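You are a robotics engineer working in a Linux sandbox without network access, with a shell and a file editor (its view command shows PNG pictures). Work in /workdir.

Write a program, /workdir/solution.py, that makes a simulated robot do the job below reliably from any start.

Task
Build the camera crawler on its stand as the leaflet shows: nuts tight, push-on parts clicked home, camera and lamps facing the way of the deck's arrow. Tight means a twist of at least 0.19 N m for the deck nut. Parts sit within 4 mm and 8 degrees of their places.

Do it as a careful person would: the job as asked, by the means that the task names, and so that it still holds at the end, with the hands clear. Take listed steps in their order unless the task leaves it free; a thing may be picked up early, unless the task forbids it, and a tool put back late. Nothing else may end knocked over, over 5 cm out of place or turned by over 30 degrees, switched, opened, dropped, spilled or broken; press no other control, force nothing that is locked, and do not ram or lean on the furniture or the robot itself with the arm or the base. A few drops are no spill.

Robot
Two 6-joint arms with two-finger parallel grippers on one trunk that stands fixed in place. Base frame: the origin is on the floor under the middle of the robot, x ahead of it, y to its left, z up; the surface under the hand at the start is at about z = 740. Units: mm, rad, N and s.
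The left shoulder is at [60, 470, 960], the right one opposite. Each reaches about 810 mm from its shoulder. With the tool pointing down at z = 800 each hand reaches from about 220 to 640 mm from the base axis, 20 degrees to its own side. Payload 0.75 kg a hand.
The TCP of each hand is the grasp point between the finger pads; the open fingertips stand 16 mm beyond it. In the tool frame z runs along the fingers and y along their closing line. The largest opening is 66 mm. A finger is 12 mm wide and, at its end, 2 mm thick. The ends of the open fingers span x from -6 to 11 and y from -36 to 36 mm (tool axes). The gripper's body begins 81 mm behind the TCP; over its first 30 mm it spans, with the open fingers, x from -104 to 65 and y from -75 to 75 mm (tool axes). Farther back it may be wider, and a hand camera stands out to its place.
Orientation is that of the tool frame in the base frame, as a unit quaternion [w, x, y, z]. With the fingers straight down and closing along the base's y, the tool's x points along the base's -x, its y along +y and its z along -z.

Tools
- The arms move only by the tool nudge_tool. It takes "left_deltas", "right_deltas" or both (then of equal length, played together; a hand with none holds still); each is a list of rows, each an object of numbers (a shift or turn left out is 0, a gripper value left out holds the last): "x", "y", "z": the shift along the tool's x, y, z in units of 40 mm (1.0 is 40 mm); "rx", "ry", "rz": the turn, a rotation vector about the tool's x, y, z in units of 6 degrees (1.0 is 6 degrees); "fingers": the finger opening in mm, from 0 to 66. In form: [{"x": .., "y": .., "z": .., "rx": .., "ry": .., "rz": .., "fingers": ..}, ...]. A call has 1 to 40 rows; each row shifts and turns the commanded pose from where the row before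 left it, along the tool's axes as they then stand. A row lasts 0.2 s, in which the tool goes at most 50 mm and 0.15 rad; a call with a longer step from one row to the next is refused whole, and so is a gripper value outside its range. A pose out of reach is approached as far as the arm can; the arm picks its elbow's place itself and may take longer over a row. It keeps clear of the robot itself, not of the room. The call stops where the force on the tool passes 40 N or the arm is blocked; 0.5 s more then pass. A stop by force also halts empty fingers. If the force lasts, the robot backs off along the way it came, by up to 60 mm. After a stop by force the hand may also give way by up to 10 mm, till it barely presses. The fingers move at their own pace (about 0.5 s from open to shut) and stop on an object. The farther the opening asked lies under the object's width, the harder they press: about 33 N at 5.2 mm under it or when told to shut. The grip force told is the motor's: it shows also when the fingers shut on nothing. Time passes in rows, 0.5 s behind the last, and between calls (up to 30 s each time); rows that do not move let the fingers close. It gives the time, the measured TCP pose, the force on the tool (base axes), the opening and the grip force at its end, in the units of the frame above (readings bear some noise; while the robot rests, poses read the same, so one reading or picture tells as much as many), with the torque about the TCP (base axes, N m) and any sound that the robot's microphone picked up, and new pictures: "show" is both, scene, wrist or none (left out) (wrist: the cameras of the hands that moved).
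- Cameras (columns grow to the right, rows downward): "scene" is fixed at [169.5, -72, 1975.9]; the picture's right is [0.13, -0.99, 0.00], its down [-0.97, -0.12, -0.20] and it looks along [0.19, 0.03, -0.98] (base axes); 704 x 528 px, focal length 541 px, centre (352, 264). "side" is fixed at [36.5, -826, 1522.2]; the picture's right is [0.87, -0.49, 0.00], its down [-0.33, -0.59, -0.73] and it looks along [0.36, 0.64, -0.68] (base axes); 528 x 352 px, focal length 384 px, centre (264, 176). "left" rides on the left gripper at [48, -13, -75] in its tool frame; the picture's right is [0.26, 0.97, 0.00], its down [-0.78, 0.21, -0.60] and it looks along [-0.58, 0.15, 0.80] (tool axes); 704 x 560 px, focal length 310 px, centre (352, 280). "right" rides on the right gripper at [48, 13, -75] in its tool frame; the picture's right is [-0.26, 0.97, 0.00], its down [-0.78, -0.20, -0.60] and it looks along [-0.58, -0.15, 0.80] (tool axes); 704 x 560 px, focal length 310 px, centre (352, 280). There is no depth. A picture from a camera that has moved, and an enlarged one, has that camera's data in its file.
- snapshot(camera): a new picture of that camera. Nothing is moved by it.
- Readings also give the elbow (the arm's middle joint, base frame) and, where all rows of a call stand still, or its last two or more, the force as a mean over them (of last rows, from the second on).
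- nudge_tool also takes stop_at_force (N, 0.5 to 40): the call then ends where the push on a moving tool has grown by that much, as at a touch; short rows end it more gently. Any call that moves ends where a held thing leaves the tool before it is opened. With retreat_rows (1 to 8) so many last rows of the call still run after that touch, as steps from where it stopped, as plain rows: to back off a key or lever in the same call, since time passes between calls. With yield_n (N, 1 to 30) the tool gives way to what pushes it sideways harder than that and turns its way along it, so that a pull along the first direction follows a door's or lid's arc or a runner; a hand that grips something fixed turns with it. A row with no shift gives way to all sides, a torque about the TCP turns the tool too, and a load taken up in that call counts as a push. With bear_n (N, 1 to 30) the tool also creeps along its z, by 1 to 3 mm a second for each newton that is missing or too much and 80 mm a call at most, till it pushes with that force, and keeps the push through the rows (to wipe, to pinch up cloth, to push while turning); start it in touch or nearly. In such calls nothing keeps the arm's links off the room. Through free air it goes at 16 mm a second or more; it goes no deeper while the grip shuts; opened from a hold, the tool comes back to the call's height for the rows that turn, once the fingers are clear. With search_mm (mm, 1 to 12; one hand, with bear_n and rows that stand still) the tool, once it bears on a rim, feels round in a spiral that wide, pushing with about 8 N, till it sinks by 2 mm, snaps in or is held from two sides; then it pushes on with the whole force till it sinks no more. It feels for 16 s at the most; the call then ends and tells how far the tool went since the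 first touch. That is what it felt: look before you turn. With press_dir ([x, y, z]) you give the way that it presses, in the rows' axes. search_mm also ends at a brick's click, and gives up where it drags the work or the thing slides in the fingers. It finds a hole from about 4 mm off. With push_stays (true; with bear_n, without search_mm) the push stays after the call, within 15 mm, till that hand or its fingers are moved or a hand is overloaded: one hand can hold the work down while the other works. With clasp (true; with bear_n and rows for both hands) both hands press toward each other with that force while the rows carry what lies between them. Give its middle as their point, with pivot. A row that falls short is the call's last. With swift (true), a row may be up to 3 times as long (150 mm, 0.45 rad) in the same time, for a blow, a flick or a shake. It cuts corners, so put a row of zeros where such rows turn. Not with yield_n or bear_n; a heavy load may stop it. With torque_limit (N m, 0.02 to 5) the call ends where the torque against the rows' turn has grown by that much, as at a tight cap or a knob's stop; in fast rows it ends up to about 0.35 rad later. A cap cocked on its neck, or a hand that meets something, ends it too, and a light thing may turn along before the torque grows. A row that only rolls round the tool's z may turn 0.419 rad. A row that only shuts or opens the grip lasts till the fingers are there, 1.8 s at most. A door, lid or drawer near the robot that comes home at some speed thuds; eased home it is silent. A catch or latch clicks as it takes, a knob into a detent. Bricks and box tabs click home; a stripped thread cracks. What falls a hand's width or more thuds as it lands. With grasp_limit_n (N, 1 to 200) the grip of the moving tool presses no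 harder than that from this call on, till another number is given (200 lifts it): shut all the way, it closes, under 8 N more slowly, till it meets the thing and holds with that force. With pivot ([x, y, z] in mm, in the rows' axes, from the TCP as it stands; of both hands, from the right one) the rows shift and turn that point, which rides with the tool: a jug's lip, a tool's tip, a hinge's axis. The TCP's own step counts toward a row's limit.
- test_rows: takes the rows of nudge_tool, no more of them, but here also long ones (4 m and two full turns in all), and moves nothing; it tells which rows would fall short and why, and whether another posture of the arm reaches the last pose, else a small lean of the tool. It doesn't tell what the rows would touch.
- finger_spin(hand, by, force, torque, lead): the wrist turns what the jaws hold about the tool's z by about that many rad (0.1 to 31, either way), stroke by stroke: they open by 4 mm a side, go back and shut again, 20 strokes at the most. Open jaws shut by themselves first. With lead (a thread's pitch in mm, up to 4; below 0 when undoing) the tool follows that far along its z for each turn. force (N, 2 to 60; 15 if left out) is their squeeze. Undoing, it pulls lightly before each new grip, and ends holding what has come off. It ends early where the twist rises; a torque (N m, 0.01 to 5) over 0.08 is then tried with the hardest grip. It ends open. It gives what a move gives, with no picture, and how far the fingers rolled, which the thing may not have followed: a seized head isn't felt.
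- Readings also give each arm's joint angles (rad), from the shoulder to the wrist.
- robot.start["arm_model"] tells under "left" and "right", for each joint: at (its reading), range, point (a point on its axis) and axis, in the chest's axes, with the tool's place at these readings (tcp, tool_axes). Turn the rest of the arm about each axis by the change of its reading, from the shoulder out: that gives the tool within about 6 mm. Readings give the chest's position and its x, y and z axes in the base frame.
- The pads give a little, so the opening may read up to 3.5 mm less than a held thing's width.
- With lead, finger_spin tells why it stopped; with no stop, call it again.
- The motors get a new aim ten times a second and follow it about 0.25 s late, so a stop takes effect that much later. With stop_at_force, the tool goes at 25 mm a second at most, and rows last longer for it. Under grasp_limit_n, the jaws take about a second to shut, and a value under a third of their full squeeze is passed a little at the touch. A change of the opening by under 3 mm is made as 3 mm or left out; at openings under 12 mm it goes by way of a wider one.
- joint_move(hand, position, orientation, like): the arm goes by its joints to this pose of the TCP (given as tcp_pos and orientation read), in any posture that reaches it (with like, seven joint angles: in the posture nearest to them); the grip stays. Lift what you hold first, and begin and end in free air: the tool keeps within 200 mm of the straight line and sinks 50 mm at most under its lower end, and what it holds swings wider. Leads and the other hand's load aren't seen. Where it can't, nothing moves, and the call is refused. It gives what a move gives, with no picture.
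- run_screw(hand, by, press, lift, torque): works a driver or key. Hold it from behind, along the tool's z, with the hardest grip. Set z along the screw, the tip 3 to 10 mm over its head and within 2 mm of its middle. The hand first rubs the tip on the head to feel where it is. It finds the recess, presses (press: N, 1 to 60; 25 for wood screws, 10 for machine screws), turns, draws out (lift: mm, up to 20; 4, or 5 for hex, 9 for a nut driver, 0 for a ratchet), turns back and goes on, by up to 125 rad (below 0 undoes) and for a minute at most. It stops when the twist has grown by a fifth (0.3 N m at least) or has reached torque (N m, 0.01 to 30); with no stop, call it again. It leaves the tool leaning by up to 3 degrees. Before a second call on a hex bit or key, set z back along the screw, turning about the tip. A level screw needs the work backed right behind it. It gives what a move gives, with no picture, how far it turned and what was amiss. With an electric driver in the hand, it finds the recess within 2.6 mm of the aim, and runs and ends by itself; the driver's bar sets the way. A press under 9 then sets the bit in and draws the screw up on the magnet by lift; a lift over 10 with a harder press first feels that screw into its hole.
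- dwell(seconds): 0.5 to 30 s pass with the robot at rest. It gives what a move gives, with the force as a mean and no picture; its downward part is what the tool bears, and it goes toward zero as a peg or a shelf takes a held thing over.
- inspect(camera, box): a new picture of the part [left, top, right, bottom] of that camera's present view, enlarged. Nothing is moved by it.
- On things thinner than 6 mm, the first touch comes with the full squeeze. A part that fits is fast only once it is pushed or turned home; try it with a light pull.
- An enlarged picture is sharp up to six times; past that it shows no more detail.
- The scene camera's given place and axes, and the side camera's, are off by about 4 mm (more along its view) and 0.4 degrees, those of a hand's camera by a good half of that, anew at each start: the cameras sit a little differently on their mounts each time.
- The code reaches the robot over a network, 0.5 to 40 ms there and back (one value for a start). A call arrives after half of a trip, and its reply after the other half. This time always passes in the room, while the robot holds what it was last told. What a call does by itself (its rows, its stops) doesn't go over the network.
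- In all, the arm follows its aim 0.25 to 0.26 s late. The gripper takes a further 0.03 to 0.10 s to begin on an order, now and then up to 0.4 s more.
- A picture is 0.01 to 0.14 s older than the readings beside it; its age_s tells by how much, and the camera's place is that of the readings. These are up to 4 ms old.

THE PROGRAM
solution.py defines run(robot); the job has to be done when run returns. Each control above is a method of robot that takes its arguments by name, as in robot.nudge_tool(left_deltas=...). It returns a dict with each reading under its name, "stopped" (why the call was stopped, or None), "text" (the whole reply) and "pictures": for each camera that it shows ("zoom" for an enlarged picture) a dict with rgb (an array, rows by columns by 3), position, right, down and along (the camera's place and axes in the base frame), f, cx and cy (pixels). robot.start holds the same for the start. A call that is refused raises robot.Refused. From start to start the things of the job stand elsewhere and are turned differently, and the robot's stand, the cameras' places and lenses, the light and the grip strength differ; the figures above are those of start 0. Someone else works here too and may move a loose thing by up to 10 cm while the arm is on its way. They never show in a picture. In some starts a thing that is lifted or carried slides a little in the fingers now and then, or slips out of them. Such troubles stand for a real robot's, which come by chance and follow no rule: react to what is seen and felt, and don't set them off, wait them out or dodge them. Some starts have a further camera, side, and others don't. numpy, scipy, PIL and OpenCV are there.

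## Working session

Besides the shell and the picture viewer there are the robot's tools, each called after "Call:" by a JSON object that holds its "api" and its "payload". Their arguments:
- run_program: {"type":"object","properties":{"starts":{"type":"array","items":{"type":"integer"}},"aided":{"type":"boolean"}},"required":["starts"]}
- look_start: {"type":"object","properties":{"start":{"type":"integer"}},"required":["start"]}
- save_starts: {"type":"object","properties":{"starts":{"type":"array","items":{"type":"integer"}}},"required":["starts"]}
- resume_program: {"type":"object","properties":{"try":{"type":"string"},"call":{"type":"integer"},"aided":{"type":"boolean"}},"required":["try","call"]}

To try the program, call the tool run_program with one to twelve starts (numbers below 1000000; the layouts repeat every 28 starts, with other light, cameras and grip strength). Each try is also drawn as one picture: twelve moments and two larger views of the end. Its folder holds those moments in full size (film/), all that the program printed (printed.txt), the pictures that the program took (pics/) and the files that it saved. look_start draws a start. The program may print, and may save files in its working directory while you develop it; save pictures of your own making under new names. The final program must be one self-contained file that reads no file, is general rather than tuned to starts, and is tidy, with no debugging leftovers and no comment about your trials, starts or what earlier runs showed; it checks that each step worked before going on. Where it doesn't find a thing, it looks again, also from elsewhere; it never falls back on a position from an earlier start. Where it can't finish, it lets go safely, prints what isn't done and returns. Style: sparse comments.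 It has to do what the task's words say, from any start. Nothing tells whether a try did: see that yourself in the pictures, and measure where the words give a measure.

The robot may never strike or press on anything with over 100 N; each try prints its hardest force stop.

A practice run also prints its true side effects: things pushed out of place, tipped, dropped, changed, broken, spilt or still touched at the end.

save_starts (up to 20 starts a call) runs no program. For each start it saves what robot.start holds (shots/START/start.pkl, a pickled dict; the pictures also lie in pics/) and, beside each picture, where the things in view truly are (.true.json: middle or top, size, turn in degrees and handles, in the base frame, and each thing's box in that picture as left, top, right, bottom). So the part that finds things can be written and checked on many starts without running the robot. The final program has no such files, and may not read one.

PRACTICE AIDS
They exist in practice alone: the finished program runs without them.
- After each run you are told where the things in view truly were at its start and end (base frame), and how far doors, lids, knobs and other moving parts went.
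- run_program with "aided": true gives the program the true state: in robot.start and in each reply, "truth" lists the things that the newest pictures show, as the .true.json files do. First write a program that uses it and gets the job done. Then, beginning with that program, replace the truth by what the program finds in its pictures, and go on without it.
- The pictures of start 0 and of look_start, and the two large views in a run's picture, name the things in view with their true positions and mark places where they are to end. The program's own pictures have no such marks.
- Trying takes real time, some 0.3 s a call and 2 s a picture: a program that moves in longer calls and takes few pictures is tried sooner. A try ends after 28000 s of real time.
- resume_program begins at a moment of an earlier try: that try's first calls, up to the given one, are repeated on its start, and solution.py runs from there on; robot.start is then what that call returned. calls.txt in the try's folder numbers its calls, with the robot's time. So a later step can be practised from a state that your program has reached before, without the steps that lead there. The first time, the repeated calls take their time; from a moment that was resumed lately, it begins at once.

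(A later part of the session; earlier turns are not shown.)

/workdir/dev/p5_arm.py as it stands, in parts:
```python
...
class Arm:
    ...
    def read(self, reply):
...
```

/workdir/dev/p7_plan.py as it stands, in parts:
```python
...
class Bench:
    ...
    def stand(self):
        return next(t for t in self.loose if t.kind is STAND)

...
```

```bash
cd /workdir/dev && cat p1_geom.py; sed -n 30,60p p3_kin.py; cat p4_parts.py
```

```text
import itertools
from collections import namedtuple
from contextlib import suppress
from functools import cached_property, lru_cache

import cv2
import numpy as np
from scipy.optimize import least_squares, linear_sum_assignment, linprog
from scipy.spatial import ConvexHull, cKDTree
from scipy.spatial.transform import Rotation

EX, EY, EZ = np.eye(3)
DEG = np.pi / 180
TABLE = 740.0


# ---------------------------------------------------------------- frames

def unit(v):
    v = np.asarray(v, float)
    return v / (np.linalg.norm(v, axis=-1, keepdims=True) + 1e-12)


def norm(v):
    return float(np.linalg.norm(v))


def rot(vector):
    return cv2.Rodrigues(np.asarray(vector, float))[0]


def rotvec(R):
    return Rotation.from_matrix(R[:3, :3]).as_rotvec()


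def frame(p=(0, 0, 0), R=None):
    T = np.eye(4)
    T[:3, 3] = p
    if R is not None:
        T[:3, :3] = R
    return T


def shift(x=0.0, y=0.0, z=0.0):
    return frame((x, y, z))


def turn(axis, degrees):
    return frame(R=rot(np.asarray(axis) * degrees * DEG))


def inv(T):
    return frame(-T[:3, :3].T @ T[:3, 3], T[:3, :3].T)


def apply(T, points):
    return np.asarray(points, float) @ T[:3, :3].T + T[:3, 3]


def moved(T, step):
    """T shifted by step[:3] and turned by step[3:] about its own origin, in the outer axes."""
    return frame(T[:3, 3] + step[:3], rot(step[3:]) @ T[:3, :3])


def gap(A, B):
    """The step that takes A to B."""
    return np.r_[B[:3, 3] - A[:3, 3], rotvec(B[:3, :3] @ A[:3, :3].T)]


def angle(a, b):
    return float(np.degrees(np.arccos(np.clip(unit(a) @ unit(b), -1, 1))))


def align(a, b):
    """The least turn that takes direction a to b."""
    return rot(unit(np.cross(a, b)) * angle(a, b) * DEG)


def heading(T):
    return float(np.degrees(np.arctan2(T[1, 0] - T[0, 1], T[0, 0] + T[1, 1])))


def skew(v):
    return np.array([[0, -v[2], v[1]], [v[2], 0, -v[0]], [-v[1], v[0], 0.0]])


# ---------------------------------------------------------------- solids

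Solid = namedtuple("Solid", "planes corners paint axis radius rounding")


def hull(points, paint, rounding=0.0):
    points = np.asarray(points, float)
    faces = ConvexHull(points).equations
    planes = faces[np.unique(faces.round(5) + 0.0, axis=0, return_index=True)[1]]
    return Solid(planes, points, paint, None, 0.0, rounding)


def box(xs, ys, zs, paint, rounding=0.0):
    return hull(list(itertools.product(xs, ys, zs)), paint, rounding)


def rod(a, b, radius, paint, rims=True):
    a, b = np.array(a, float), np.array(b, float)
    w = unit(b - a)
    u = unit(np.cross(w, EZ if abs(w[2]) < 0.9 else EX))
    corners = [c + radius * (i * u + j * np.cross(w, u)) for c in (a, b) for i in (-1, 1) for j in (-1, 1)]
    planes = np.array([np.r_[-w, w @ a], np.r_[w, -w @ b]])
    return Solid(planes, np.array(corners), paint, (a, b), radius, 0.0 if rims else 1.0)


def peg(x, y, zs, radius, paint):
    return rod((x, y, zs[0]), (x, y, zs[1]), radius, paint)


def walls(x, y, inner, thick, zs, paint):
    (a, b), t = inner, thick
    return [box((x + s * a, x + s * (a + t)), (y - b - t, y + b + t), zs, paint) for s in (-1, 1)] + \
           [box((x - a, x + a), (y + s * b, y + s * (b + t)), zs, paint) for s in (-1, 1)]


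def solid_edges(s, pitch):
    """Rows of point, tangent, two face normals, rounding and radius along the solid's edges."""
    def along(a, b, n1, n2, rounding, radius):
        t = (np.arange(n := max(2, round(norm(b - a) / pitch)))[:, None] + 0.5) / n
        return np.c_[a + t * (b - a), np.tile(np.r_[unit(b - a), n1, n2, rounding, radius], (n, 1))]

    rows = []
    if s.axis is None:
        on = np.abs(s.corners @ s.planes[:, :3].T + s.planes[:, 3]) < 1e-4
        for i, j in itertools.combinations(range(len(s.corners)), 2):
            faces = np.flatnonzero(on[i] & on[j])
            if len(faces) == 2 and norm(s.corners[i] - s.corners[j]) > 1:
                rows.append(along(s.corners[i], s.corners[j], *s.planes[faces, :3], s.rounding, 0))
        return np.vstack(rows)
    a, b = s.axis
    w = unit(b - a)
    if norm(b - a) > 1:
        rows += [along(a, b, w, w, 0, side * s.radius) for side in (-1, 1)]
    if not s.rounding:
        n = max(12, round(2 * np.pi * s.radius / pitch))
        u, t = unit(s.corners[2] - s.corners[0]), np.arange(n)[:, None] * 2 * np.pi / n
        out = np.cos(t) * u + np.sin(t) * np.cross(w, u)
        for c, cap in ((a, -w), (b, w)):
            rows.append(np.c_[c + s.radius * out, np.cross(w, out), out, np.tile(np.r_[cap, 0, 0], (n, 1))])
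    return np.vstack(rows)


class Shape:
    """A union of convex solids, with sample points along its edges."""

    def __init__(self, solids, pitch=2.0):
        self.solids = solids
        self.planes = np.zeros((len(solids), max(len(s.planes) for s in solids), 4))
        self.planes[:, :, 3] = -1e6
        for i, s in enumerate(solids):
            self.planes[i, :len(s.planes)] = s.planes
        self.lo = np.array([s.corners.min(0) for s in solids])
        self.hi = np.array([s.corners.max(0) for s in solids])
        pick = np.array(list(itertools.product((0, 1), repeat=3)), bool)
        self.corners = np.where(pick, self.hi[:, None], self.lo[:, None])
        self.middle = (self.lo.min(0) + self.hi.max(0)) / 2
        self.reach = norm(self.hi.max(0) - self.middle)
        self.radius = np.array([s.radius for s in solids])
        self.base = np.array([s.axis[0] if s.axis else EZ for s in solids])
        self.axis = np.array([unit(s.axis[1] - s.axis[0]) if s.axis else EZ for s in solids])
        self.paint = np.array([s.paint for s in solids])
        edges = np.vstack([solid_edges(s, pitch) for s in solids])
        both, first, second = (self.distance(edges[:, :3] + 0.02 * (i * edges[:, 6:9] + j * edges[:, 9:12])) > 0
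                               for i, j in ((1, 1), (1, -1), (-1, 1)))
        tube = edges[:, 13] != 0
        hollow = ~tube & ~both & (first ^ second)
        edges[hollow & first, 9:12] *= -1
        edges[hollow & second, 6:9] *= -1
        edges[hollow, 12] = 0
        self.edges = edges[tube | hollow | (both & first & second)]
        lines = edges[edges[:, 13] > 0]
        across = unit(np.cross(lines[:, 3:6], (0.01, 1, 0.01))) * lines[:, 13:]
        diagonals = [np.linspace(a, b, int(norm(b - a) / 6)) for s in solids if s.axis is None
                     for a, b in itertools.combinations(s.corners, 2) if norm(b - a) > 120]
        self.skin = np.vstack([edges[~tube & both, :3], *diagonals] +
                              [lines[:, :3] + s * d for s in (-1, 1) for d in (across, np.cross(across, lines[:, 3:6]))])

    def distance(self, points):
        """A lower bound of each point's distance from the shape; below zero inside."""
        d = (np.einsum("nc,mkc->nmk", points, self.planes[:, :, :3], optimize=True) + self.planes[:, :, 3]).max(2)
        tube = self.radius > 0
        if tube.any():
            off = np.linalg.norm(np.cross(points[:, None] - self.base[tube], self.axis[tube]), axis=2)
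            d[:, tube] = np.maximum(d[:, tube], off - self.radius[tube])
        return d.min(1)

    def cast(self, T, rays):
        """Depth, paint and normal where rays (z = 1) from a camera meet the shape, which stands at T before it."""
        depth, paint, normal = np.full(len(rays), np.inf), np.full(len(rays), -1), np.zeros((len(rays), 3))
        c = apply(T, self.corners)
        uv = c[..., :2] / np.maximum(c[..., 2:], 0.5)
        lo, hi = uv.min(1), uv.max(1)
        near = (rays[:, :1] >= lo[:, 0]) & (rays[:, :1] <= hi[:, 0]) & (rays[:, 1:2] >= lo[:, 1]) & (rays[:, 1:2] <= hi[:, 1])
        i, j = np.nonzero(near & (c[..., 2].max(1) > 1))
        if not len(i):
            return depth, paint, normal
        eye, d = inv(T)[:3, 3], rays[i] @ T[:3, :3]
        slope = np.einsum("nkc,nc->nk", self.planes[j, :, :3], d) + 1e-12
        t = -(self.planes[..., :3] @ eye + self.planes[..., 3])[j] / slope
        enter = np.where(slope < 0, t, -np.inf)
        face = enter.argmax(1)
        t0, t1, n = enter.max(1), np.where(slope > 0, t, np.inf).min(1), self.planes[j, face, :3]
        k = np.flatnonzero(self.radius[j] > 0)
        if len(k):
            w, o = self.axis[j[k]], eye - self.base[j[k]]
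            o, e = o - w * (o * w).sum(1)[:, None], d[k] - w * (d[k] * w).sum(1)[:, None]
            a, b = (e * e).sum(1) + 1e-12, (o * e).sum(1)
            disc = b * b - a * ((o * o).sum(1) - self.radius[j[k]] ** 2)
            root = np.sqrt(np.abs(disc))
            first = np.where(disc > 0, (-b - root) / a, 1e9)
            n[k] = np.where((first > t0[k])[:, None], unit(o + first[:, None] * e), n[k])
            t0[k], t1[k] = np.maximum(t0[k], first), np.minimum(t1[k], (-b + root) / a)
        hit = np.flatnonzero((t0 < t1) & (t0 > 1))
        hit = hit[np.argsort(-t0[hit], kind="stable")]
        depth[i[hit]], paint[i[hit]], normal[i[hit]] = t0[hit], self.paint[j[hit]], n[hit] @ T[:3, :3].T
        return depth, paint, normal

def jacobian(side, q):
    T, points, axes = chain(side, q)
    return np.c_[np.cross(axes, T[:3, 3] - points), axes].T


def inverse(side, T):
    """Joint angles, elbow up and wrist bent down, for one pose or a stack of them; nan out of reach."""
    w = T[..., :3, 3] - HAND * T[..., :3, 2] - shoulder(side)
    flat, d = np.hypot(w[..., 0], w[..., 1]), np.linalg.norm(w, axis=-1)
    c = (d ** 2 - UPPER ** 2 - FOREARM ** 2) / (2 * UPPER * FOREARM)
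    bend = np.arccos(np.where(np.abs(c) < 1, c, np.nan))
    q0 = np.arctan2(w[..., 1], w[..., 0])
    q1 = np.arctan2(flat, w[..., 2]) - np.arctan2(FOREARM * np.sin(bend), UPPER + FOREARM * np.cos(bend)) - ELBOW_BEND
    q2 = bend + ELBOW_BEND
    s0, c0, s, c = np.sin(q0), np.cos(q0), np.sin(q1 + q2), np.cos(q1 + q2)
    back = np.stack([np.stack(r, -1) for r in ((c0 * c, s0 * c, -s), (-s0, c0, 0 * s), (c0 * s, s0 * s, c))], -2)
    W = back @ T[..., :3, :3]
    return np.stack([q0, q1, q2, np.arctan2(W[..., 1, 2], W[..., 0, 2]), np.arccos(np.clip(W[..., 2, 2], -1, 1)),
                     np.arctan2(W[..., 2, 1], -W[..., 2, 0])], -1)


def row_between(A, B):
    step = inv(A) @ B
    return dict(zip(("x", "y", "z", "rx", "ry", "rz"), map(float, np.r_[step[:3, 3] / 40, rotvec(step) / (6 * DEG)])))


# ---------------------------------------------------------------- the kit

BOTH = (-1, 1)
PAD = np.array([3.6, 0.0, 9.0])
TIP = np.array([3.6, 0.0, 16.5])


def pin(x, y, zs, radius, tip):
    return [rod((x, y, zs[0]), (x, y, zs[1] - 1.5), radius, METAL, False), peg(x, y, (zs[1] - 0.9, zs[1]), tip, METAL)]


def bevelled(x, y, z, bevel, paint):
    return hull([(i * (x - b), j * (y - b), k * (z - bevel + b)) for i, j, k in itertools.product(BOTH, repeat=3)
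                 for b in (0, bevel)], paint)


def stand_solids():
    solids = [box((-85, 85), (-48, 48), (0, 12), MOSS, 2), box((-55, 55), (-36, 36), (12, 46), MOSS)]
    for i, j in itertools.product(BOTH, BOTH):
        levels = ((46, 55, 28.8), (52.4, 55, 28.8), (56, 53.5, 31))
        solids.append(hull([(i * x, j * y, z) for z, end, face in levels for x in (34, end) for y in (face, 36)], MOSS))
    return solids


def chassis_solids():
    solids, wall = [box((-35.7, 35.7), (-18.2, 18.2), (0, 14), SLATE)], (0, 26)
    for i in BOTH:
        solids += [box((-35.7, 35.7), (i * 18.2, i * 28), wall, SLATE), box((i * 35.7, i * 56), (-28, 28), wall, SLATE),
                   box((i * 56, i * 60.4), (-49.5, 49.5), wall, SLATE), box((i * 95.6, i * 100), (-49.5, 49.5), wall, SLATE),
                   box((i * 60.4, i * 95.6), (-4.4, 4.4), wall, SLATE), box((i * 100, i * 125), (-26, 26), (0, 10), SLATE),
                   peg(i * 50, 0, (26, 43.8), 7.4, METAL), *pin(i * 50, 0, (43.8, 61.3), 3, 1.9)]
        for j in BOTH:
            side = (j * 45.6, j * 49.5)
            solids += [box((i * 60.4, i * 95.6), (j * 4.4, j * 45.6), (0, 10), SLATE),
                       box((i * 60.4, i * 73.4), side, wall, SLATE), box((i * 82.6, i * 95.6), side, wall, SLATE),
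                       box((i * 73.4, i * 82.6), side, (0, 17.2), SLATE), *pin(i * 113, j * 16, (10, 25.5), 2.9, 2)]
    return solids


def deck_solids():
    solids = [box((-100, 100), (-48, 48), (0, 4), ORANGE), *walls(0, 0, (9.4, 9.4), 5.9, (4, 22), ORANGE),
              *walls(-83, 0, (12.4, 20.4), 2.4, (4, 10), ORANGE),
              hull([(x, y, z) for x, y in ((72, 9.4), (72, -9.4), (97.3, 0)) for z in (3, 4.1)], WHITE)]
    for i in BOTH:
        solids += [peg(i * 50, 0, (3.5, 4.05), 3.7, BLACK), *pin(-86, i * 38, (4, 15.4), 2.4, 1.2),
                   *pin(38, i * 40, (4, 15.1), 2.9, 1.5), *pin(-38, i * 40, (4, 15.1), 2.9, 1.5),
                   hull([(82 + a * h, i * 30 + b * h, z) for h, z in ((3.7, 4), (3.7, 13.7), (2.6, 15))
                         for a in BOTH for b in BOTH], BLACK)]
    return solids


def bar_solids():
    half = [(38, 0, 14)] + [(21 + 17 * np.cos(a), 0, 75 + 17 * np.sin(a)) for a in np.linspace(0, np.pi / 2, 4)]
    path = half + [(-x, y, z) for x, y, z in half[::-1]]
    return [peg(i * 38, 0, (0, 14), 6.9, BLACK) for i in BOTH] + [rod(a, b, 5, METAL, False) for a, b in zip(path, path[1:])]


def rack_solids():
    return [box((-168, 168), (-134.5, 134.5), (0, 9), WOOD), *walls(132, -88, (9.5, 9.5), 9, (9, 24), WOOD),
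            *(box((x, x + 40), (-22, 118), (9, 31), WOOD) for x in (30, 120)),
            *(box((x - 3.6, x + 3.6), (-3.6, 3.6), (9, 19), WOOD) for x in (-62, -128)),
            *(peg(x, y, (9, 20), 2, WOOD) for x, y in ((-62, 108.5), (-62, 58.5), *itertools.product((-15.5, 60.5), (-68, -114))))]


def leans(centre, axis, width, cost=0.0, pad=PAD, most=180):
    """Tool poses that pinch at centre along axis, up to most degrees from above, each with its width and its cost."""
    R = np.c_[np.cross(axis, np.roll(axis, 1)), axis, np.roll(axis, 1)]
    poses = [frame(centre, R) @ turn(EY, degrees) @ turn(EZ, roll) @ shift(*-pad)
             for degrees in range(0, 360, 15) for roll in (0, 180)]
    return [(T, width, cost) for T in poses if angle(T[:3, 2], -EZ) < most + 1]


def spins(step):
    return [turn(EZ, degrees) for degrees in range(0, 360, step)]


class Kind:
    """A kind of thing. It looks the same in its twin poses and can lie with each of its rests pointing up;
    lays are the rests that it may be put down in."""

    def __init__(self, name, solids, count=1, key=None, twins=spins(360), rests=(EZ,), lays=(0,), grips=(), pitch=2.0):
        self.name, self.count, self.key, self.twins = name, count, key, np.array(twins)
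        self.shape = Shape(solids, pitch)
        self.rests = [self.resting(unit(up)) for up in rests]
        self.lays = [self.rests[i] for i in lays]
        self.grips, self.widths, self.grip_costs = (np.array([grip[i] for grip in grips]) for i in range(3))

    def resting(self, up):
        T = frame(R=align(up, EZ) if up[2] > -0.999 else rot(EX * np.pi))
        return shift(*-apply(T, self.shape.middle)[:2], -apply(T, self.shape.skin)[:, 2].min()) @ T

    def ways(self, rest, yaws):
        """The rest turned by each of the yaws, but for those that look alike."""
        ways = []
        for T in (turn(EZ, yaw) @ rest for yaw in yaws):
            if not ways or np.abs((T @ self.twins)[:, None, :3, :3] - np.array(ways)[:, :3, :3]).max((2, 3)).min() > 0.02:
                ways.append(T)
        return ways

    def twin_near(self, T, guess):
        return min(T @ self.twins, key=lambda S: norm(gap(S, guess) * (1, 1, 1, 50, 50, 50)))


def propped(x, z, degrees):
    return np.array([x, np.tan(degrees * DEG), z])


SIX_WAYS = (EZ, EY, -EY, EX, -EX, -EZ)
LEAFLET = Kind("leaflet", [hull([(x + t, y, z) for x, z in ((0, 3), (149, 260)) for y in (-210, 210) for t in (0, 3)], WHITE)],
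               key=WHITE, pitch=6)
RACK = Kind("parts rack", rack_solids(), key=WOOD, pitch=4)
BOARD = Kind("board", [box((-167, 167), (-128, 128), (0, 9), WOOD),
                       *(box((x - 5, x + 5), (-106, -22), (9, 18), WOOD) for x in (-8, 132))], key=WOOD, pitch=4)
STAND = Kind("stand", stand_solids(), key=MOSS, twins=spins(180),
             grips=[g for j in BOTH for z, cost in ((54.4, 0), (56, 0.5))
                    for g in leans((44, j * 32.4, z), EY, 7.2, cost, most=45) + leans((44.5, j * 32.4, z), EX, 21, cost + 1, most=45)])
CHASSIS = Kind("chassis", chassis_solids(), key=SLATE, twins=spins(180), grips=leans((0, 0, 14), EY, 56))
DECK = Kind("deck", deck_solids(), key=ORANGE, grips=leans((0, 0, 15), EY, 30.6) + leans((0, 0, 15), EX, 30.6))
WHEEL = Kind("wheel unit", [box((-17, 17), (-20, 20), (-13.5, 15.2), METAL), box((-12.2, 12.2), (-16.8, 1.9), (14.6, 15.4), BLACK),
                            rod((0, 29.4, 0), (0, 51.3, 0), 37, BLACK), rod((0, 29.2, 0), (0, 52.2, 0), 22, YELLOW),
                            rod((0, 20, 0), (0, 29.4, 0), 2, METAL)], 4, BLACK,
             rests=(propped(0, 1, 25.6), EZ, propped(1, 0, 22.5), propped(-1, 0, 22.5), propped(0, -1, 23.8), -EY, EY), lays=(0, 2, 3, 5),
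             grips=leans((0, 2, 10), EX, 34, most=60) + leans((0, 0, 12.5), EX, 34, 0.4, most=45) + leans((0, -2, 0), EX, 34, 0.3)
             + leans((0, -2, 1), EZ, 29.5, 0.3)
             + [(turn(EY, a) @ T, *rest) for a in range(0, 360, 30) for T, *rest in leans((0, 41, 31), EY, 24, 3, most=15)])
BATTERY = Kind("battery", [bevelled(35, 17.5, 13.5, 1.5, BLUE)], key=BLUE, twins=spins(180),
               rests=(EZ, EY, -EZ, EX), lays=(0, 1, 3),
               grips=leans((0, 0, 8.5), EY, 35, most=60) + leans((0, 0, 0), EY, 35, 0.3) + leans((0, 0, 0), EZ, 27, 0.3)
               + leans((22, 0, 0), EY, 35, 1))
RECEIVER = Kind("receiver", [bevelled(12, 20, 12, 1.4, GREEN)], key=GREEN, twins=spins(180),
                rests=(EZ, EX, -EZ, EY), lays=(0, 1),
                grips=leans((0, 0, 4), EY, 40, most=75) + leans((0, 0, 2), EX, 24) + leans((0, 0, 0), EY, 40, 0.3))
BUMPER = Kind("bumper", [box((-11, 11), (-45, 45), (0, 20), RED, 1.5), *(peg(0, j * 16, (-0.05, 20.05), 3.6, BLACK) for j in BOTH)],
              2, RED, twins=spins(180) + [shift(z=20) @ turn(axis, 180) for axis in (EX, EY)], rests=(EZ, EX, EY), lays=(0, 1, 2),
              grips=leans((0, 0, 21.5), EX, 22, most=45) + leans((0, 0, 11), EX, 22) + leans((0, 0, 10), EZ, 20)
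              + leans((0, 34, 10), EZ, 20, 1) + leans((0, 34, 10), EX, 22, 1))
CAMERA = Kind("mast camera", [box((-9, 9), (-9, 9), (0, 46), BLACK), box((-26, 22), (-20, 20), (46, 82), WHITE, 3.5),
                              rod((22, 0, 64), (34, 0, 64), 13, BLACK)], key=BLACK, rests=SIX_WAYS, lays=(1, 2, 3, 5),
              grips=leans((0, 0, 64), EY, 40) + leans((4, 0, 64), EX, 60, 0.7) + leans((-18, 0, 64), EZ, 36, 1)
              + [g for axis in (EX, EY) for g in leans((0, 0, 32), axis, 18, 1.5) + leans((0, 0, 18), axis, 18, 2.5)])
LAMP = Kind("lamp", [*walls(0, 0, (4.5, 4.5), 4.5, (0, 12), YELLOW), box((-13.7, 13.7), (-11.7, 11.7), (12, 36), YELLOW, 2),
                     rod((13, 0, 24), (14.7, 0, 24), 9, METAL)], 2, YELLOW, rests=SIX_WAYS, lays=(0, 1, 2, 3),
            grips=leans((0, 0, 24), EY, 24) + leans((0.5, 0, 24), EX, 29) + leans((0, 0, 18), EZ, 36, 1.5))
NUT = Kind("deck nut", [peg(0, 0, (0, 10.5), 9, METAL), peg(0, 0, (10.5, 25), 12.25, METAL), peg(0, 0, (-0.05, 25.05), 3.3, BLACK)],
           2, twins=spins(15), rests=(EZ, EX, -EZ), lays=(0, 1),
           grips=leans((0, 0, 18), EY, 24.6, pad=PAD * EZ) + leans((0, 0, 26), EY, 24.6, 1.5, most=45)
           + leans((0, 0, 23.5), EY, 24.6, 3, PAD + 5 * EZ, 60), pitch=1.5)
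ANTENNA = Kind("antenna", [peg(0, 0, (0, 28), 6.5, BLACK), peg(0, 0, (28, 87.3), 3.4, BLACK)], 2, BLACK, twins=spins(15),
               rests=(EZ, EX), lays=(0, 1), grips=leans((0, 0, 20), EY, 13) + leans((0, 0, 20), EY, 13, 4, PAD + 6 * EZ))
BAR = Kind("roll bar", bar_solids(), 2, BLACK, twins=spins(180), rests=(EZ, EY - 0.022 * EZ), lays=(0, 1),
           grips=leans((0, 0, 92), EY, 10, pad=PAD - EZ) + leans((38, 0, 50), EX, 10, 3) + leans((38, 0, 50), EX, 10, 4, PAD + 6.5 * EZ))
FIXTURES = (LEAFLET, RACK, BOARD)
KINDS = (*FIXTURES, STAND, DECK, CHASSIS, BATTERY, RECEIVER, BUMPER, WHEEL, LAMP, CAMERA, BAR, ANTENNA, NUT)
RACK_PLACES = {WHEEL: [shift(x, y, 47) @ turn(EZ, 90) for x in (50, 140) for y in (5.5, 93.5)],
               BAR: [shift(22.5, y, 9) for y in (-68, -114)],
               ANTENNA: [shift(-62, y, 9) for y in (108.5, 58.5)]}


def tips(centre, opening, *axes):
    """Tool poses with the fingertips, so far apart along one of the axes, on a part's top."""
    return opening, np.array([T for axis in axes for T, *_ in leans(centre, axis, opening, pad=TIP, most=45)])


PRESSES = {CHASSIS: tips((0, 0, 26), 44, EY), WHEEL: tips((0, 2, 15.2), 18, EX, EY), BATTERY: tips((0, 0, 13.5), 20, EX, EY),
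           BUMPER: tips((0, 0, 20), 50, EY), DECK: tips((0, 0, 4), 56, EX, EY), NUT: tips((0, 0, 25), 13, EY),
           RECEIVER: tips((0, 0, 12), 12, EX, EY), CAMERA: tips((0, 0, 82), 14, EX, EY), LAMP: tips((0, 0, 36), 5, EX, EY),
           ANTENNA: tips((0, 0, 88.8), 0, EY), BAR: tips((0, 0, 97), 26, EX)}


def mark(normal, level, inside, beside, lookalikes):
    """A label, lens or hole on one face: points in it and beside it, and the poses that only it tells apart."""
    u, v = np.roll(normal, 1), np.roll(normal, 2)
    return Mark(normal, *(np.array([normal * level + a * u + b * v for a, b in p]) for p in (inside, beside)), lookalikes)


def grid(us, vs):
    return list(itertools.product(us, vs))


Mark = namedtuple("Mark", "normal inside beside lookalikes")
MARKS = {
    WHEEL: mark(EZ, 15.3, grid((-7, 0, 7), (-12, -7, -2)), grid((-8, 0, 8), (7, 11, 15)), [turn(EY, a) for a in (90, 180, 270)]),
    LAMP: mark(EX, 14.5, grid((-4, 0, 4), (20, 24, 28)), grid((-9.3, 9.3), (14.7, 33.3)), spins(90)[1:]),
    BUMPER: mark(EZ, 20, grid((-1, 1), (-17, -15, 15, 17)), grid((-3, 3), (-28, 0, 28)),
                 [shift(z=10) @ turn(EY, 90) @ shift(z=-10)]),
    BATTERY: mark(EZ, 13.5, grid(range(-24, 25, 2), (-1.5, 0, 1.5)), grid(range(-24, 25, 8), (-9, 9)), [turn(EX, 180)]),
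    RECEIVER: mark(EZ, 12, grid((-1.5, 0, 1.5), range(-13, 14)), grid((-7.5, 7.5), range(-12, 13, 6)),
                   [turn(EY, a) for a in (90, 180, 270)]),
    NUT: mark(EZ, 25, grid((-1, 1), (-1, 1)), grid((-5, 5), (-5, 5)), []),
}
```

```bash
cd /workdir/dev; ls; cat mk.sh; wc -l p[1-9]_*.py; grep -n '#D' p[1-9]_*.py | wc -l
```

```text
allplan.sh
base0.py
brief.sh
data.py
dev.py
drop.py
e.py
e1.py
e2.py
e3.py
e4.py
e5.py
e6.py
ed.py
exp0.py
lg.sh
lib.py
mk.sh
mont.py
o10.pkl
o10r.pkl
o9.pkl
obs_scene.pkl
old
old2
old3
old4
old5
p1_geom.py
p2_vision.057
p2_vision.py
p3_kin.py
p4_parts.py
p5_arm.057
p5_arm.py
p6_find.057
p6_find.py
p7_plan.062
p7_plan.py
p8_job.053
p8_job.057
p8_job.062
p8_job.py
par.json
pl.sh
pm.py
s2.py
sh2.py
show.py
stats.py
t1.py
t10.py
t11.py
t12.py
t13.py
t14.py
t15.py
t16.py
t17.py
t17.sh
t18.py
t19.py
t2.py
t20.py
t21.py
t22.py
t23.py
t24.py
t25.py
t26.py
t27.py
t28.py
t29.py
t3.py
t30.py
t31.py
t32.py
t33.py
t34.py
t35.py
t36.py
t4.py
t40.py
t41.py
t42.py
t43.py
t44.py
t45.py
t46.py
t47.py
t48.py
t49.py
t5.py
t50.py
t51.py
t52.py
t53.py
t54.py
t6.py
t60.py
t61.py
t62.py
t63.py
t64.py
t65.py
t66.py
t67.py
t7.py
t70.py
t71.py
t72.py
t73.py
t74.py
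t75.py
t76.py
t77.py
t78.py
t79.py
t8.py
t80.py
t9.py
t90.py
t91.py
t92.py
t93.py
t94.py
tr.sh
tune2.py
util.py
x.py
x1.py
x58.py
x59.py
x_level.py
#!/bin/bash
# mk.sh [try call] [experiment.py] : dev build of solution.py
cd /workdir/dev; (echo 'import os; os.environ["OMP_NUM_THREADS"] = os.environ["OPENBLAS_NUM_THREADS"] = "1"'; cat p[1-9]_*.py dev.py; echo 'cv2.setNumThreads(1)') > ../solution.py
if [ -n "$2" ]; then echo "RESUME = ('$1', $2)" >> ../solution.py; shift 2; fi
if [ -n "$1" ]; then cat $1 >> ../solution.py; fi
python3 -m py_compile ../solution.py
   222 p1_geom.py
   292 p2_vision.py
    54 p3_kin.py
   192 p4_parts.py
   294 p5_arm.py
   407 p6_find.py
   608 p7_plan.py
  1004 p8_job.py
  3073 total
42
```

```bash
cd /workdir/dev; grep -n '#D' p[1-9]_*.py | cut -c1-170; head -20 p1_geom.py; cat dev.py | head -80
```

```text
p5_arm.py:120:            trace("nudge", self, len(rows), options)  #D
p5_arm.py:142:            trace("say", "push", force, level - lowest, self.force, self.width)  #D
p5_arm.py:163:            before = self.pose  #D
p5_arm.py:166:            trace("say", "anchor", mmdeg(gap(before, self.pose)), (self.sag * 1e3).round())  #D
p5_arm.py:215:            trace("reach", off, gap(self.pose, T))  #D
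p5_arm.py:247:        trace("fingers", self.side, found.score, gap(np.eye(4), found.T))  #D
p5_arm.py:289:    trace("calibrate", np.abs(result.fun[:6 * len(sightings)]).reshape(-1, 6).max(1), (result.x.reshape(-1, 6) * sizes)[:7] * 1e3)  #D
p7_plan.py:439:            trace("station", stations[i], costs[i], costs.min())  #D
p7_plan.py:596:        trace("say", "snags", [t[0] for t in tried])  #D
p8_job.py:113:        trace("fit", "stays", view, thing, found)  #D
p8_job.py:132:        trace("survey", view, self)  #D
p8_job.py:147:            trace("fit", "crawler", view, base, found)  #D
p8_job.py:181:            trace("fit", "calib", view, thing, found)  #D
p8_job.py:239:            trace("fit", "anyhow", view, thing, other)  #D
p8_job.py:244:        trace("fit", "look", view, thing, found)  #D
p8_job.py:286:        trace("fit", "held", view, thing, found, gap(arm.hold, inv(view.hand) @ found.T))  #D
p8_job.py:294:                trace("fit", "heldfar", view, thing, far, gap(arm.hold, inv(view.hand) @ far.T))  #D
p8_job.py:313:        trace("fit", "base", view, base, found, gap(level, found.T))  #D
p8_job.py:373:            trace("seated", view, seat, near)  #D
p8_job.py:377:            trace("seated", view, seat, far)  #D
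p8_job.py:380:            trace("say", "agreement", best[0], mmdeg(gap(np.eye(4), best[1])))  #D
p8_job.py:457:                trace("lower", height, gap(frame(height * up) @ tool, arm.pose), (arm.force, arm.side, arm.joints.round(2), arm.pose[:3, 3].round(), (arm.bi
p8_job.py:472:        trace("pinch", arm.width, width, gap(tool, arm.pose))  #D
p8_job.py:589:            trace("drag", gap(stand.T @ hold, arm.pose), arm.force, arm.width, gone[-1], ((arm.bias - arm.sag) * 1e3).round())  #D
p8_job.py:596:            trace("fit", "tow", view, stand, found)  #D
p8_job.py:614:            trace("checkpoint", self)  #D
p8_job.py:675:                tell("down")  #D
p8_job.py:687:            trace("hover", self, seat, twin)  #D
p8_job.py:688:            tell("hover")  #D
p8_job.py:695:        def tell(what):  #D
p8_job.py:696:            trace("say", what, seat.kind.name, mmdeg(gap(seat.T @ twin, arm.pose @ arm.hold)), "F", arm.force, "w", arm.width, f"t {R.clock:.0f}")  #D
p8_job.py:703:            trace("relative", arm.load, seat)  #D
p8_job.py:706:                tell("felt")  #D
p8_job.py:708:            tell("seen")  #D
p8_job.py:750:        trace("say", "pat", over)  #D
p8_job.py:779:            trace("fit", "tilted", view, seat, found, gap(lying, found.T))  #D
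p8_job.py:782:            trace("say", "ridden", mmdeg(gap(np.eye(4), off)))  #D
p8_job.py:803:            trace("say", "roll", arm.q[5], twist, rises[-1], arm.width, arm.pose[:3, 3] - places[0], arm.reply["stopped"] is not None)  #D
p8_job.py:854:            trace("truth", seat)  #D
p8_job.py:867:            trace("checkpoint", self)  #D
p8_job.py:970:                trace("checkpoint", self)  #D
p8_job.py:972:                trace("trouble", trouble)  #D
import itertools
from collections import namedtuple
from contextlib import suppress
from functools import cached_property, lru_cache

import cv2
import numpy as np
from scipy.optimize import least_squares, linear_sum_assignment, linprog
from scipy.spatial import ConvexHull, cKDTree
from scipy.spatial.transform import Rotation

EX, EY, EZ = np.eye(3)
DEG = np.pi / 180
TABLE = 740.0


# ---------------------------------------------------------------- frames

def unit(v):
    v = np.asarray(v, float)


# ---------------------------------------------------------------- dev harness
import pickle, time, traceback, os, json
np.set_printoptions(precision=2, suppress=True, linewidth=220)
class Counted:
    def __init__(s, robot, n=0): s.truth = None; s.r, s.n, s.start, s.Refused, s.clock = robot, n, robot.start, robot.Refused, 0
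    def __getattr__(s, name):
        def call(**kw):
            s.n += 1; r = getattr(s.r, name)(**kw); s.clock = r.get("clock", s.clock); s.truth = r.get("truth") or s.truth
            odd = [l for l in r["text"].split("\n") if l and not l.startswith(("left_", "right_", "chest", "clock", "stops so far", "picture", "Picture", "truth")) and "joints allow" not in l]
            if odd and name not in ("inspect", "snapshot"): say("TEXT", name, " | ".join(odd).replace("(the readings are from after the stop)", "").replace("; the commanded pose is now the measured one", " CMD=MEAS")[:600])
            return r
        return call
R = None; LOG = open("log.txt", "w", buffering=1); T0 = time.time(); FITS = open("fits.pkl", "wb")
def say(*a): print(f"[{R.n}]", *[f"{x:.2f}" if isinstance(x, (float, np.floating)) else x for x in a], file=LOG)
def mmdeg(g): return np.r_[g[:3], g[3:] / DEG].round(1)
class Pk(pickle.Pickler):
    def persistent_id(s, o):
        if o is R: return ("robot", 0)
        if isinstance(o, Kind): return ("kind", KINDS.index(o))
        if isinstance(o, Shape): return ("shape", [k.shape for k in KINDS].index(o)) if any(k.shape is o for k in KINDS) else ("finger", round(2 * np.abs(o.lo[0][1] + 0.5)) if False else round(2 * (-o.hi[0][1] + 0.5)))
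        if isinstance(o, type) and o.__name__ in ("Thing", "Seat", "Arm", "Job", "View", "Fit", "Option"): return ("cls", o.__name__)
class Un(pickle.Unpickler):
    def persistent_load(s, p):
        a, b = p
        return R if a == "robot" else KINDS[b] if a == "kind" else KINDS[b].shape if a == "shape" else finger_shape(b) if a == "finger" else globals()[b]
def trace(what, *a):
    if what == "nudge":
        arm = a[0]; say("  nudge", arm.side[0], a[1], a[2] or "", arm.pose[:3, 3].round(1), "F", arm.force, "w", arm.width, "bias", (arm.bias * 1e3).round(0)) if VERBOSE else None
    elif what == "fit":
        tag, view, thing, found = a[:4]
        say("fit", tag, thing.kind.name, found.score, round(found.count), mmdeg(a[4] if len(a) > 4 else gap(thing.T, found.T)), "at", found.T[:3, 3].round(1), thing.votes.round(1) if len(thing.votes) > 1 else "")
        Pk(FITS).dump(dict(n=R.n, tag=tag, kind=thing.kind, before=thing.T, found=found, T=view.T, f=view.f, centre=view.centre, others=JOB.around(view, thing if thing is not JOB.station else JOB.stand),
                           jpg=cv2.imencode(".jpg", view.rgb if view.rgb.shape[1] < 800 else view.rgb[:8, :8], [1, 95])[1])); FITS.flush()
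    elif what == "seated":
        view, seat, found = a
        say("fit seated", seat.kind.name, found.score, round(found.count), mmdeg(gap(np.eye(4), found.T)))
        Pk(FITS).dump(dict(n=R.n, tag="seated", kind=seat.kind, before=np.eye(4), found=found, T=view.T, f=view.f, centre=view.centre, others=view.hidden, jpg=cv2.imencode(".jpg", view.rgb, [1, 95])[1])); FITS.flush()
    elif what == "checkpoint":
        for t in a[0].loose + a[0].seats: t.relief = None
        with open(f"ck{R.n}.pkl", "wb") as f: Pk(f).dump(a[0])
        say("CHECKPOINT", sum(s.filled for s in a[0].seats), f"clock {R.clock:.1f} real {time.time() - T0:.0f} cpu {time.process_time():.0f}")
    elif what == "survey": say("survey", [(t.kind.name[:4], t.middle.round().tolist()) for t in a[1].loose])
    elif what == "reach": say("  reach", a[0], mmdeg(a[1])) if VERBOSE else None
    elif what == "lower": say("  lower", a[0], mmdeg(a[1]), a[2])
    elif what == "drag": say("  drag", mmdeg(a[0]), *a[1:])
    elif what == "pinch": say("pinch", a[0], a[1], mmdeg(a[2]))
    elif what == "hover": a[0].hover = a[1:3]; trace("checkpoint", a[0])
    elif what == "truth":
        if "truth" in R.start:
            t = R.snapshot(camera="scene").get("truth", [])
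            t = t["things"] if isinstance(t, dict) else t
            say("truth", [(x["name"].split()[-1], *x["centre"][:2], x["yaw"], x["tilt"], x["foot_top_z"]) for x in t if "centre" in x and (norm(np.array(x["centre"])[:2] - a[0].middle[:2]) < 12 and x["name"] in NAME and NAME[x["name"]] is a[0].kind or "chassis" in x["name"] or "stand" in x["name"])], "model", a[0].middle.round(1), round(heading(a[0].T)))
    elif what == "relative":
        if R.truth:
            t = R.truth["things"] if isinstance(R.truth, dict) else R.truth
            near = lambda thing: min([np.array(x["centre"]) - thing.middle for x in t if NAME.get(x["name"]) is thing.kind], key=norm, default=None)
            e1, e2 = near(a[0]), near(a[1].base)
            if e1 is not None and e2 is not None: say("RELERR", a[0].kind.name, (e1 - e2).round(1), "tool", ((e1 - e2) @ next(x for x in JOB.arms if x.load).pose[:3, :3]).round(1), "base", e2.round(1))
    elif what == "trouble": say("TROUBLE", a[0], "@", [x.name for x in traceback.extract_tb(a[0].__traceback__)][1:], "" if isinstance(a[0], Trouble) else traceback.format_exc())
    elif what == "station": say("station", a[0][:2, 3], heading(a[0]), a[1], a[2])
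    else: say(what, *a)
NAME={'work stand':STAND,'crawler chassis':CHASSIS,'crawler deck':DECK,'drive wheel unit':WHEEL,'battery pack':BATTERY,'crawler bumper':BUMPER,'radio receiver':RECEIVER,'mast camera':CAMERA,'deck nut':NUT,'roll bar':BAR}
VERBOSE = False; RESUME = None; EXPERIMENT = None
def run(robot):
    global R, JOB
    global RESUME
    if robot.start['clock'] < 1: RESUME = None
    if RESUME and not RESUME[1]:
        import glob
        cks = [(abs(float(l.split("clock ")[1].split()[0]) - robot.start["clock"]), int(l[1:l.index("]")]), p.split("/")[3]) for t in RESUME[0].split(",") for p in glob.glob(f"/workdir/runs/{t}*/log.txt") for l in open(p) if "CHECKPOINT" in l]
        RESUME = min(cks)[2], min(cks)[1]; print(min(cks))
    R = Counted(robot, RESUME[1] if RESUME else 0)
    try:
        JOB = Un(open(f"/workdir/runs/{RESUME[0]}/ck{RESUME[1]}.pkl", "rb")).load() if RESUME else Job(R)
        if RESUME and RESUME[0] < '035':
            JOB.calibrated = JOB.laid_out = True; JOB.ghosts = []; JOB.shunned = Bench(JOB.arms).shunned
        if RESUME and RESUME[0] < '036':
            JOB.tows = 0
```

```bash
cd /workdir/dev; cat > mkfinal.py <<'EOF'
import glob, re, py_compile, sys
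head = '''"""Builds the camera crawler on its stand.

Parts are found by fitting models of their shapes to the pictures. Each is gripped, checked in the hand, steered onto its
seat by the hand's camera, pressed or screwed home and checked again, in the order of the leaflet.
"""
'''
text = head
for p in sorted(glob.glob("p[1-9]_*.py")):
    lines = [l for l in open(p).read().split("\n") if not l.rstrip().endswith("#D")]
    text += "\n".join(lines).rstrip("\n") + "\n"
text = re.sub(r"\n\n\n+(?= )", "\n\n", text)
text = re.sub(r"\n\n\n\n+", "\n\n\n", text)
open("final.py", "w").write(text)
py_compile.compile("final.py", doraise=True)
print(len(text.split("\n")), "lines; long:", sum(len(l) > 130 for l in text.split("\n")), max(len(l) for l in text.split("\n")))
EOF
python3 mkfinal.py; grep -n 'trace\|tell(\|\bR\.\|mmdeg\|say(' final.py | head; python3 -m pyflakes final.py 2>&1 | head; python3 -m pylint --version 2>&1 | head -1; ./mk.sh
```

```text
3036 lines; long: 47 161
python3.13: No module named pyflakes
python3.13: No module named pylint
```

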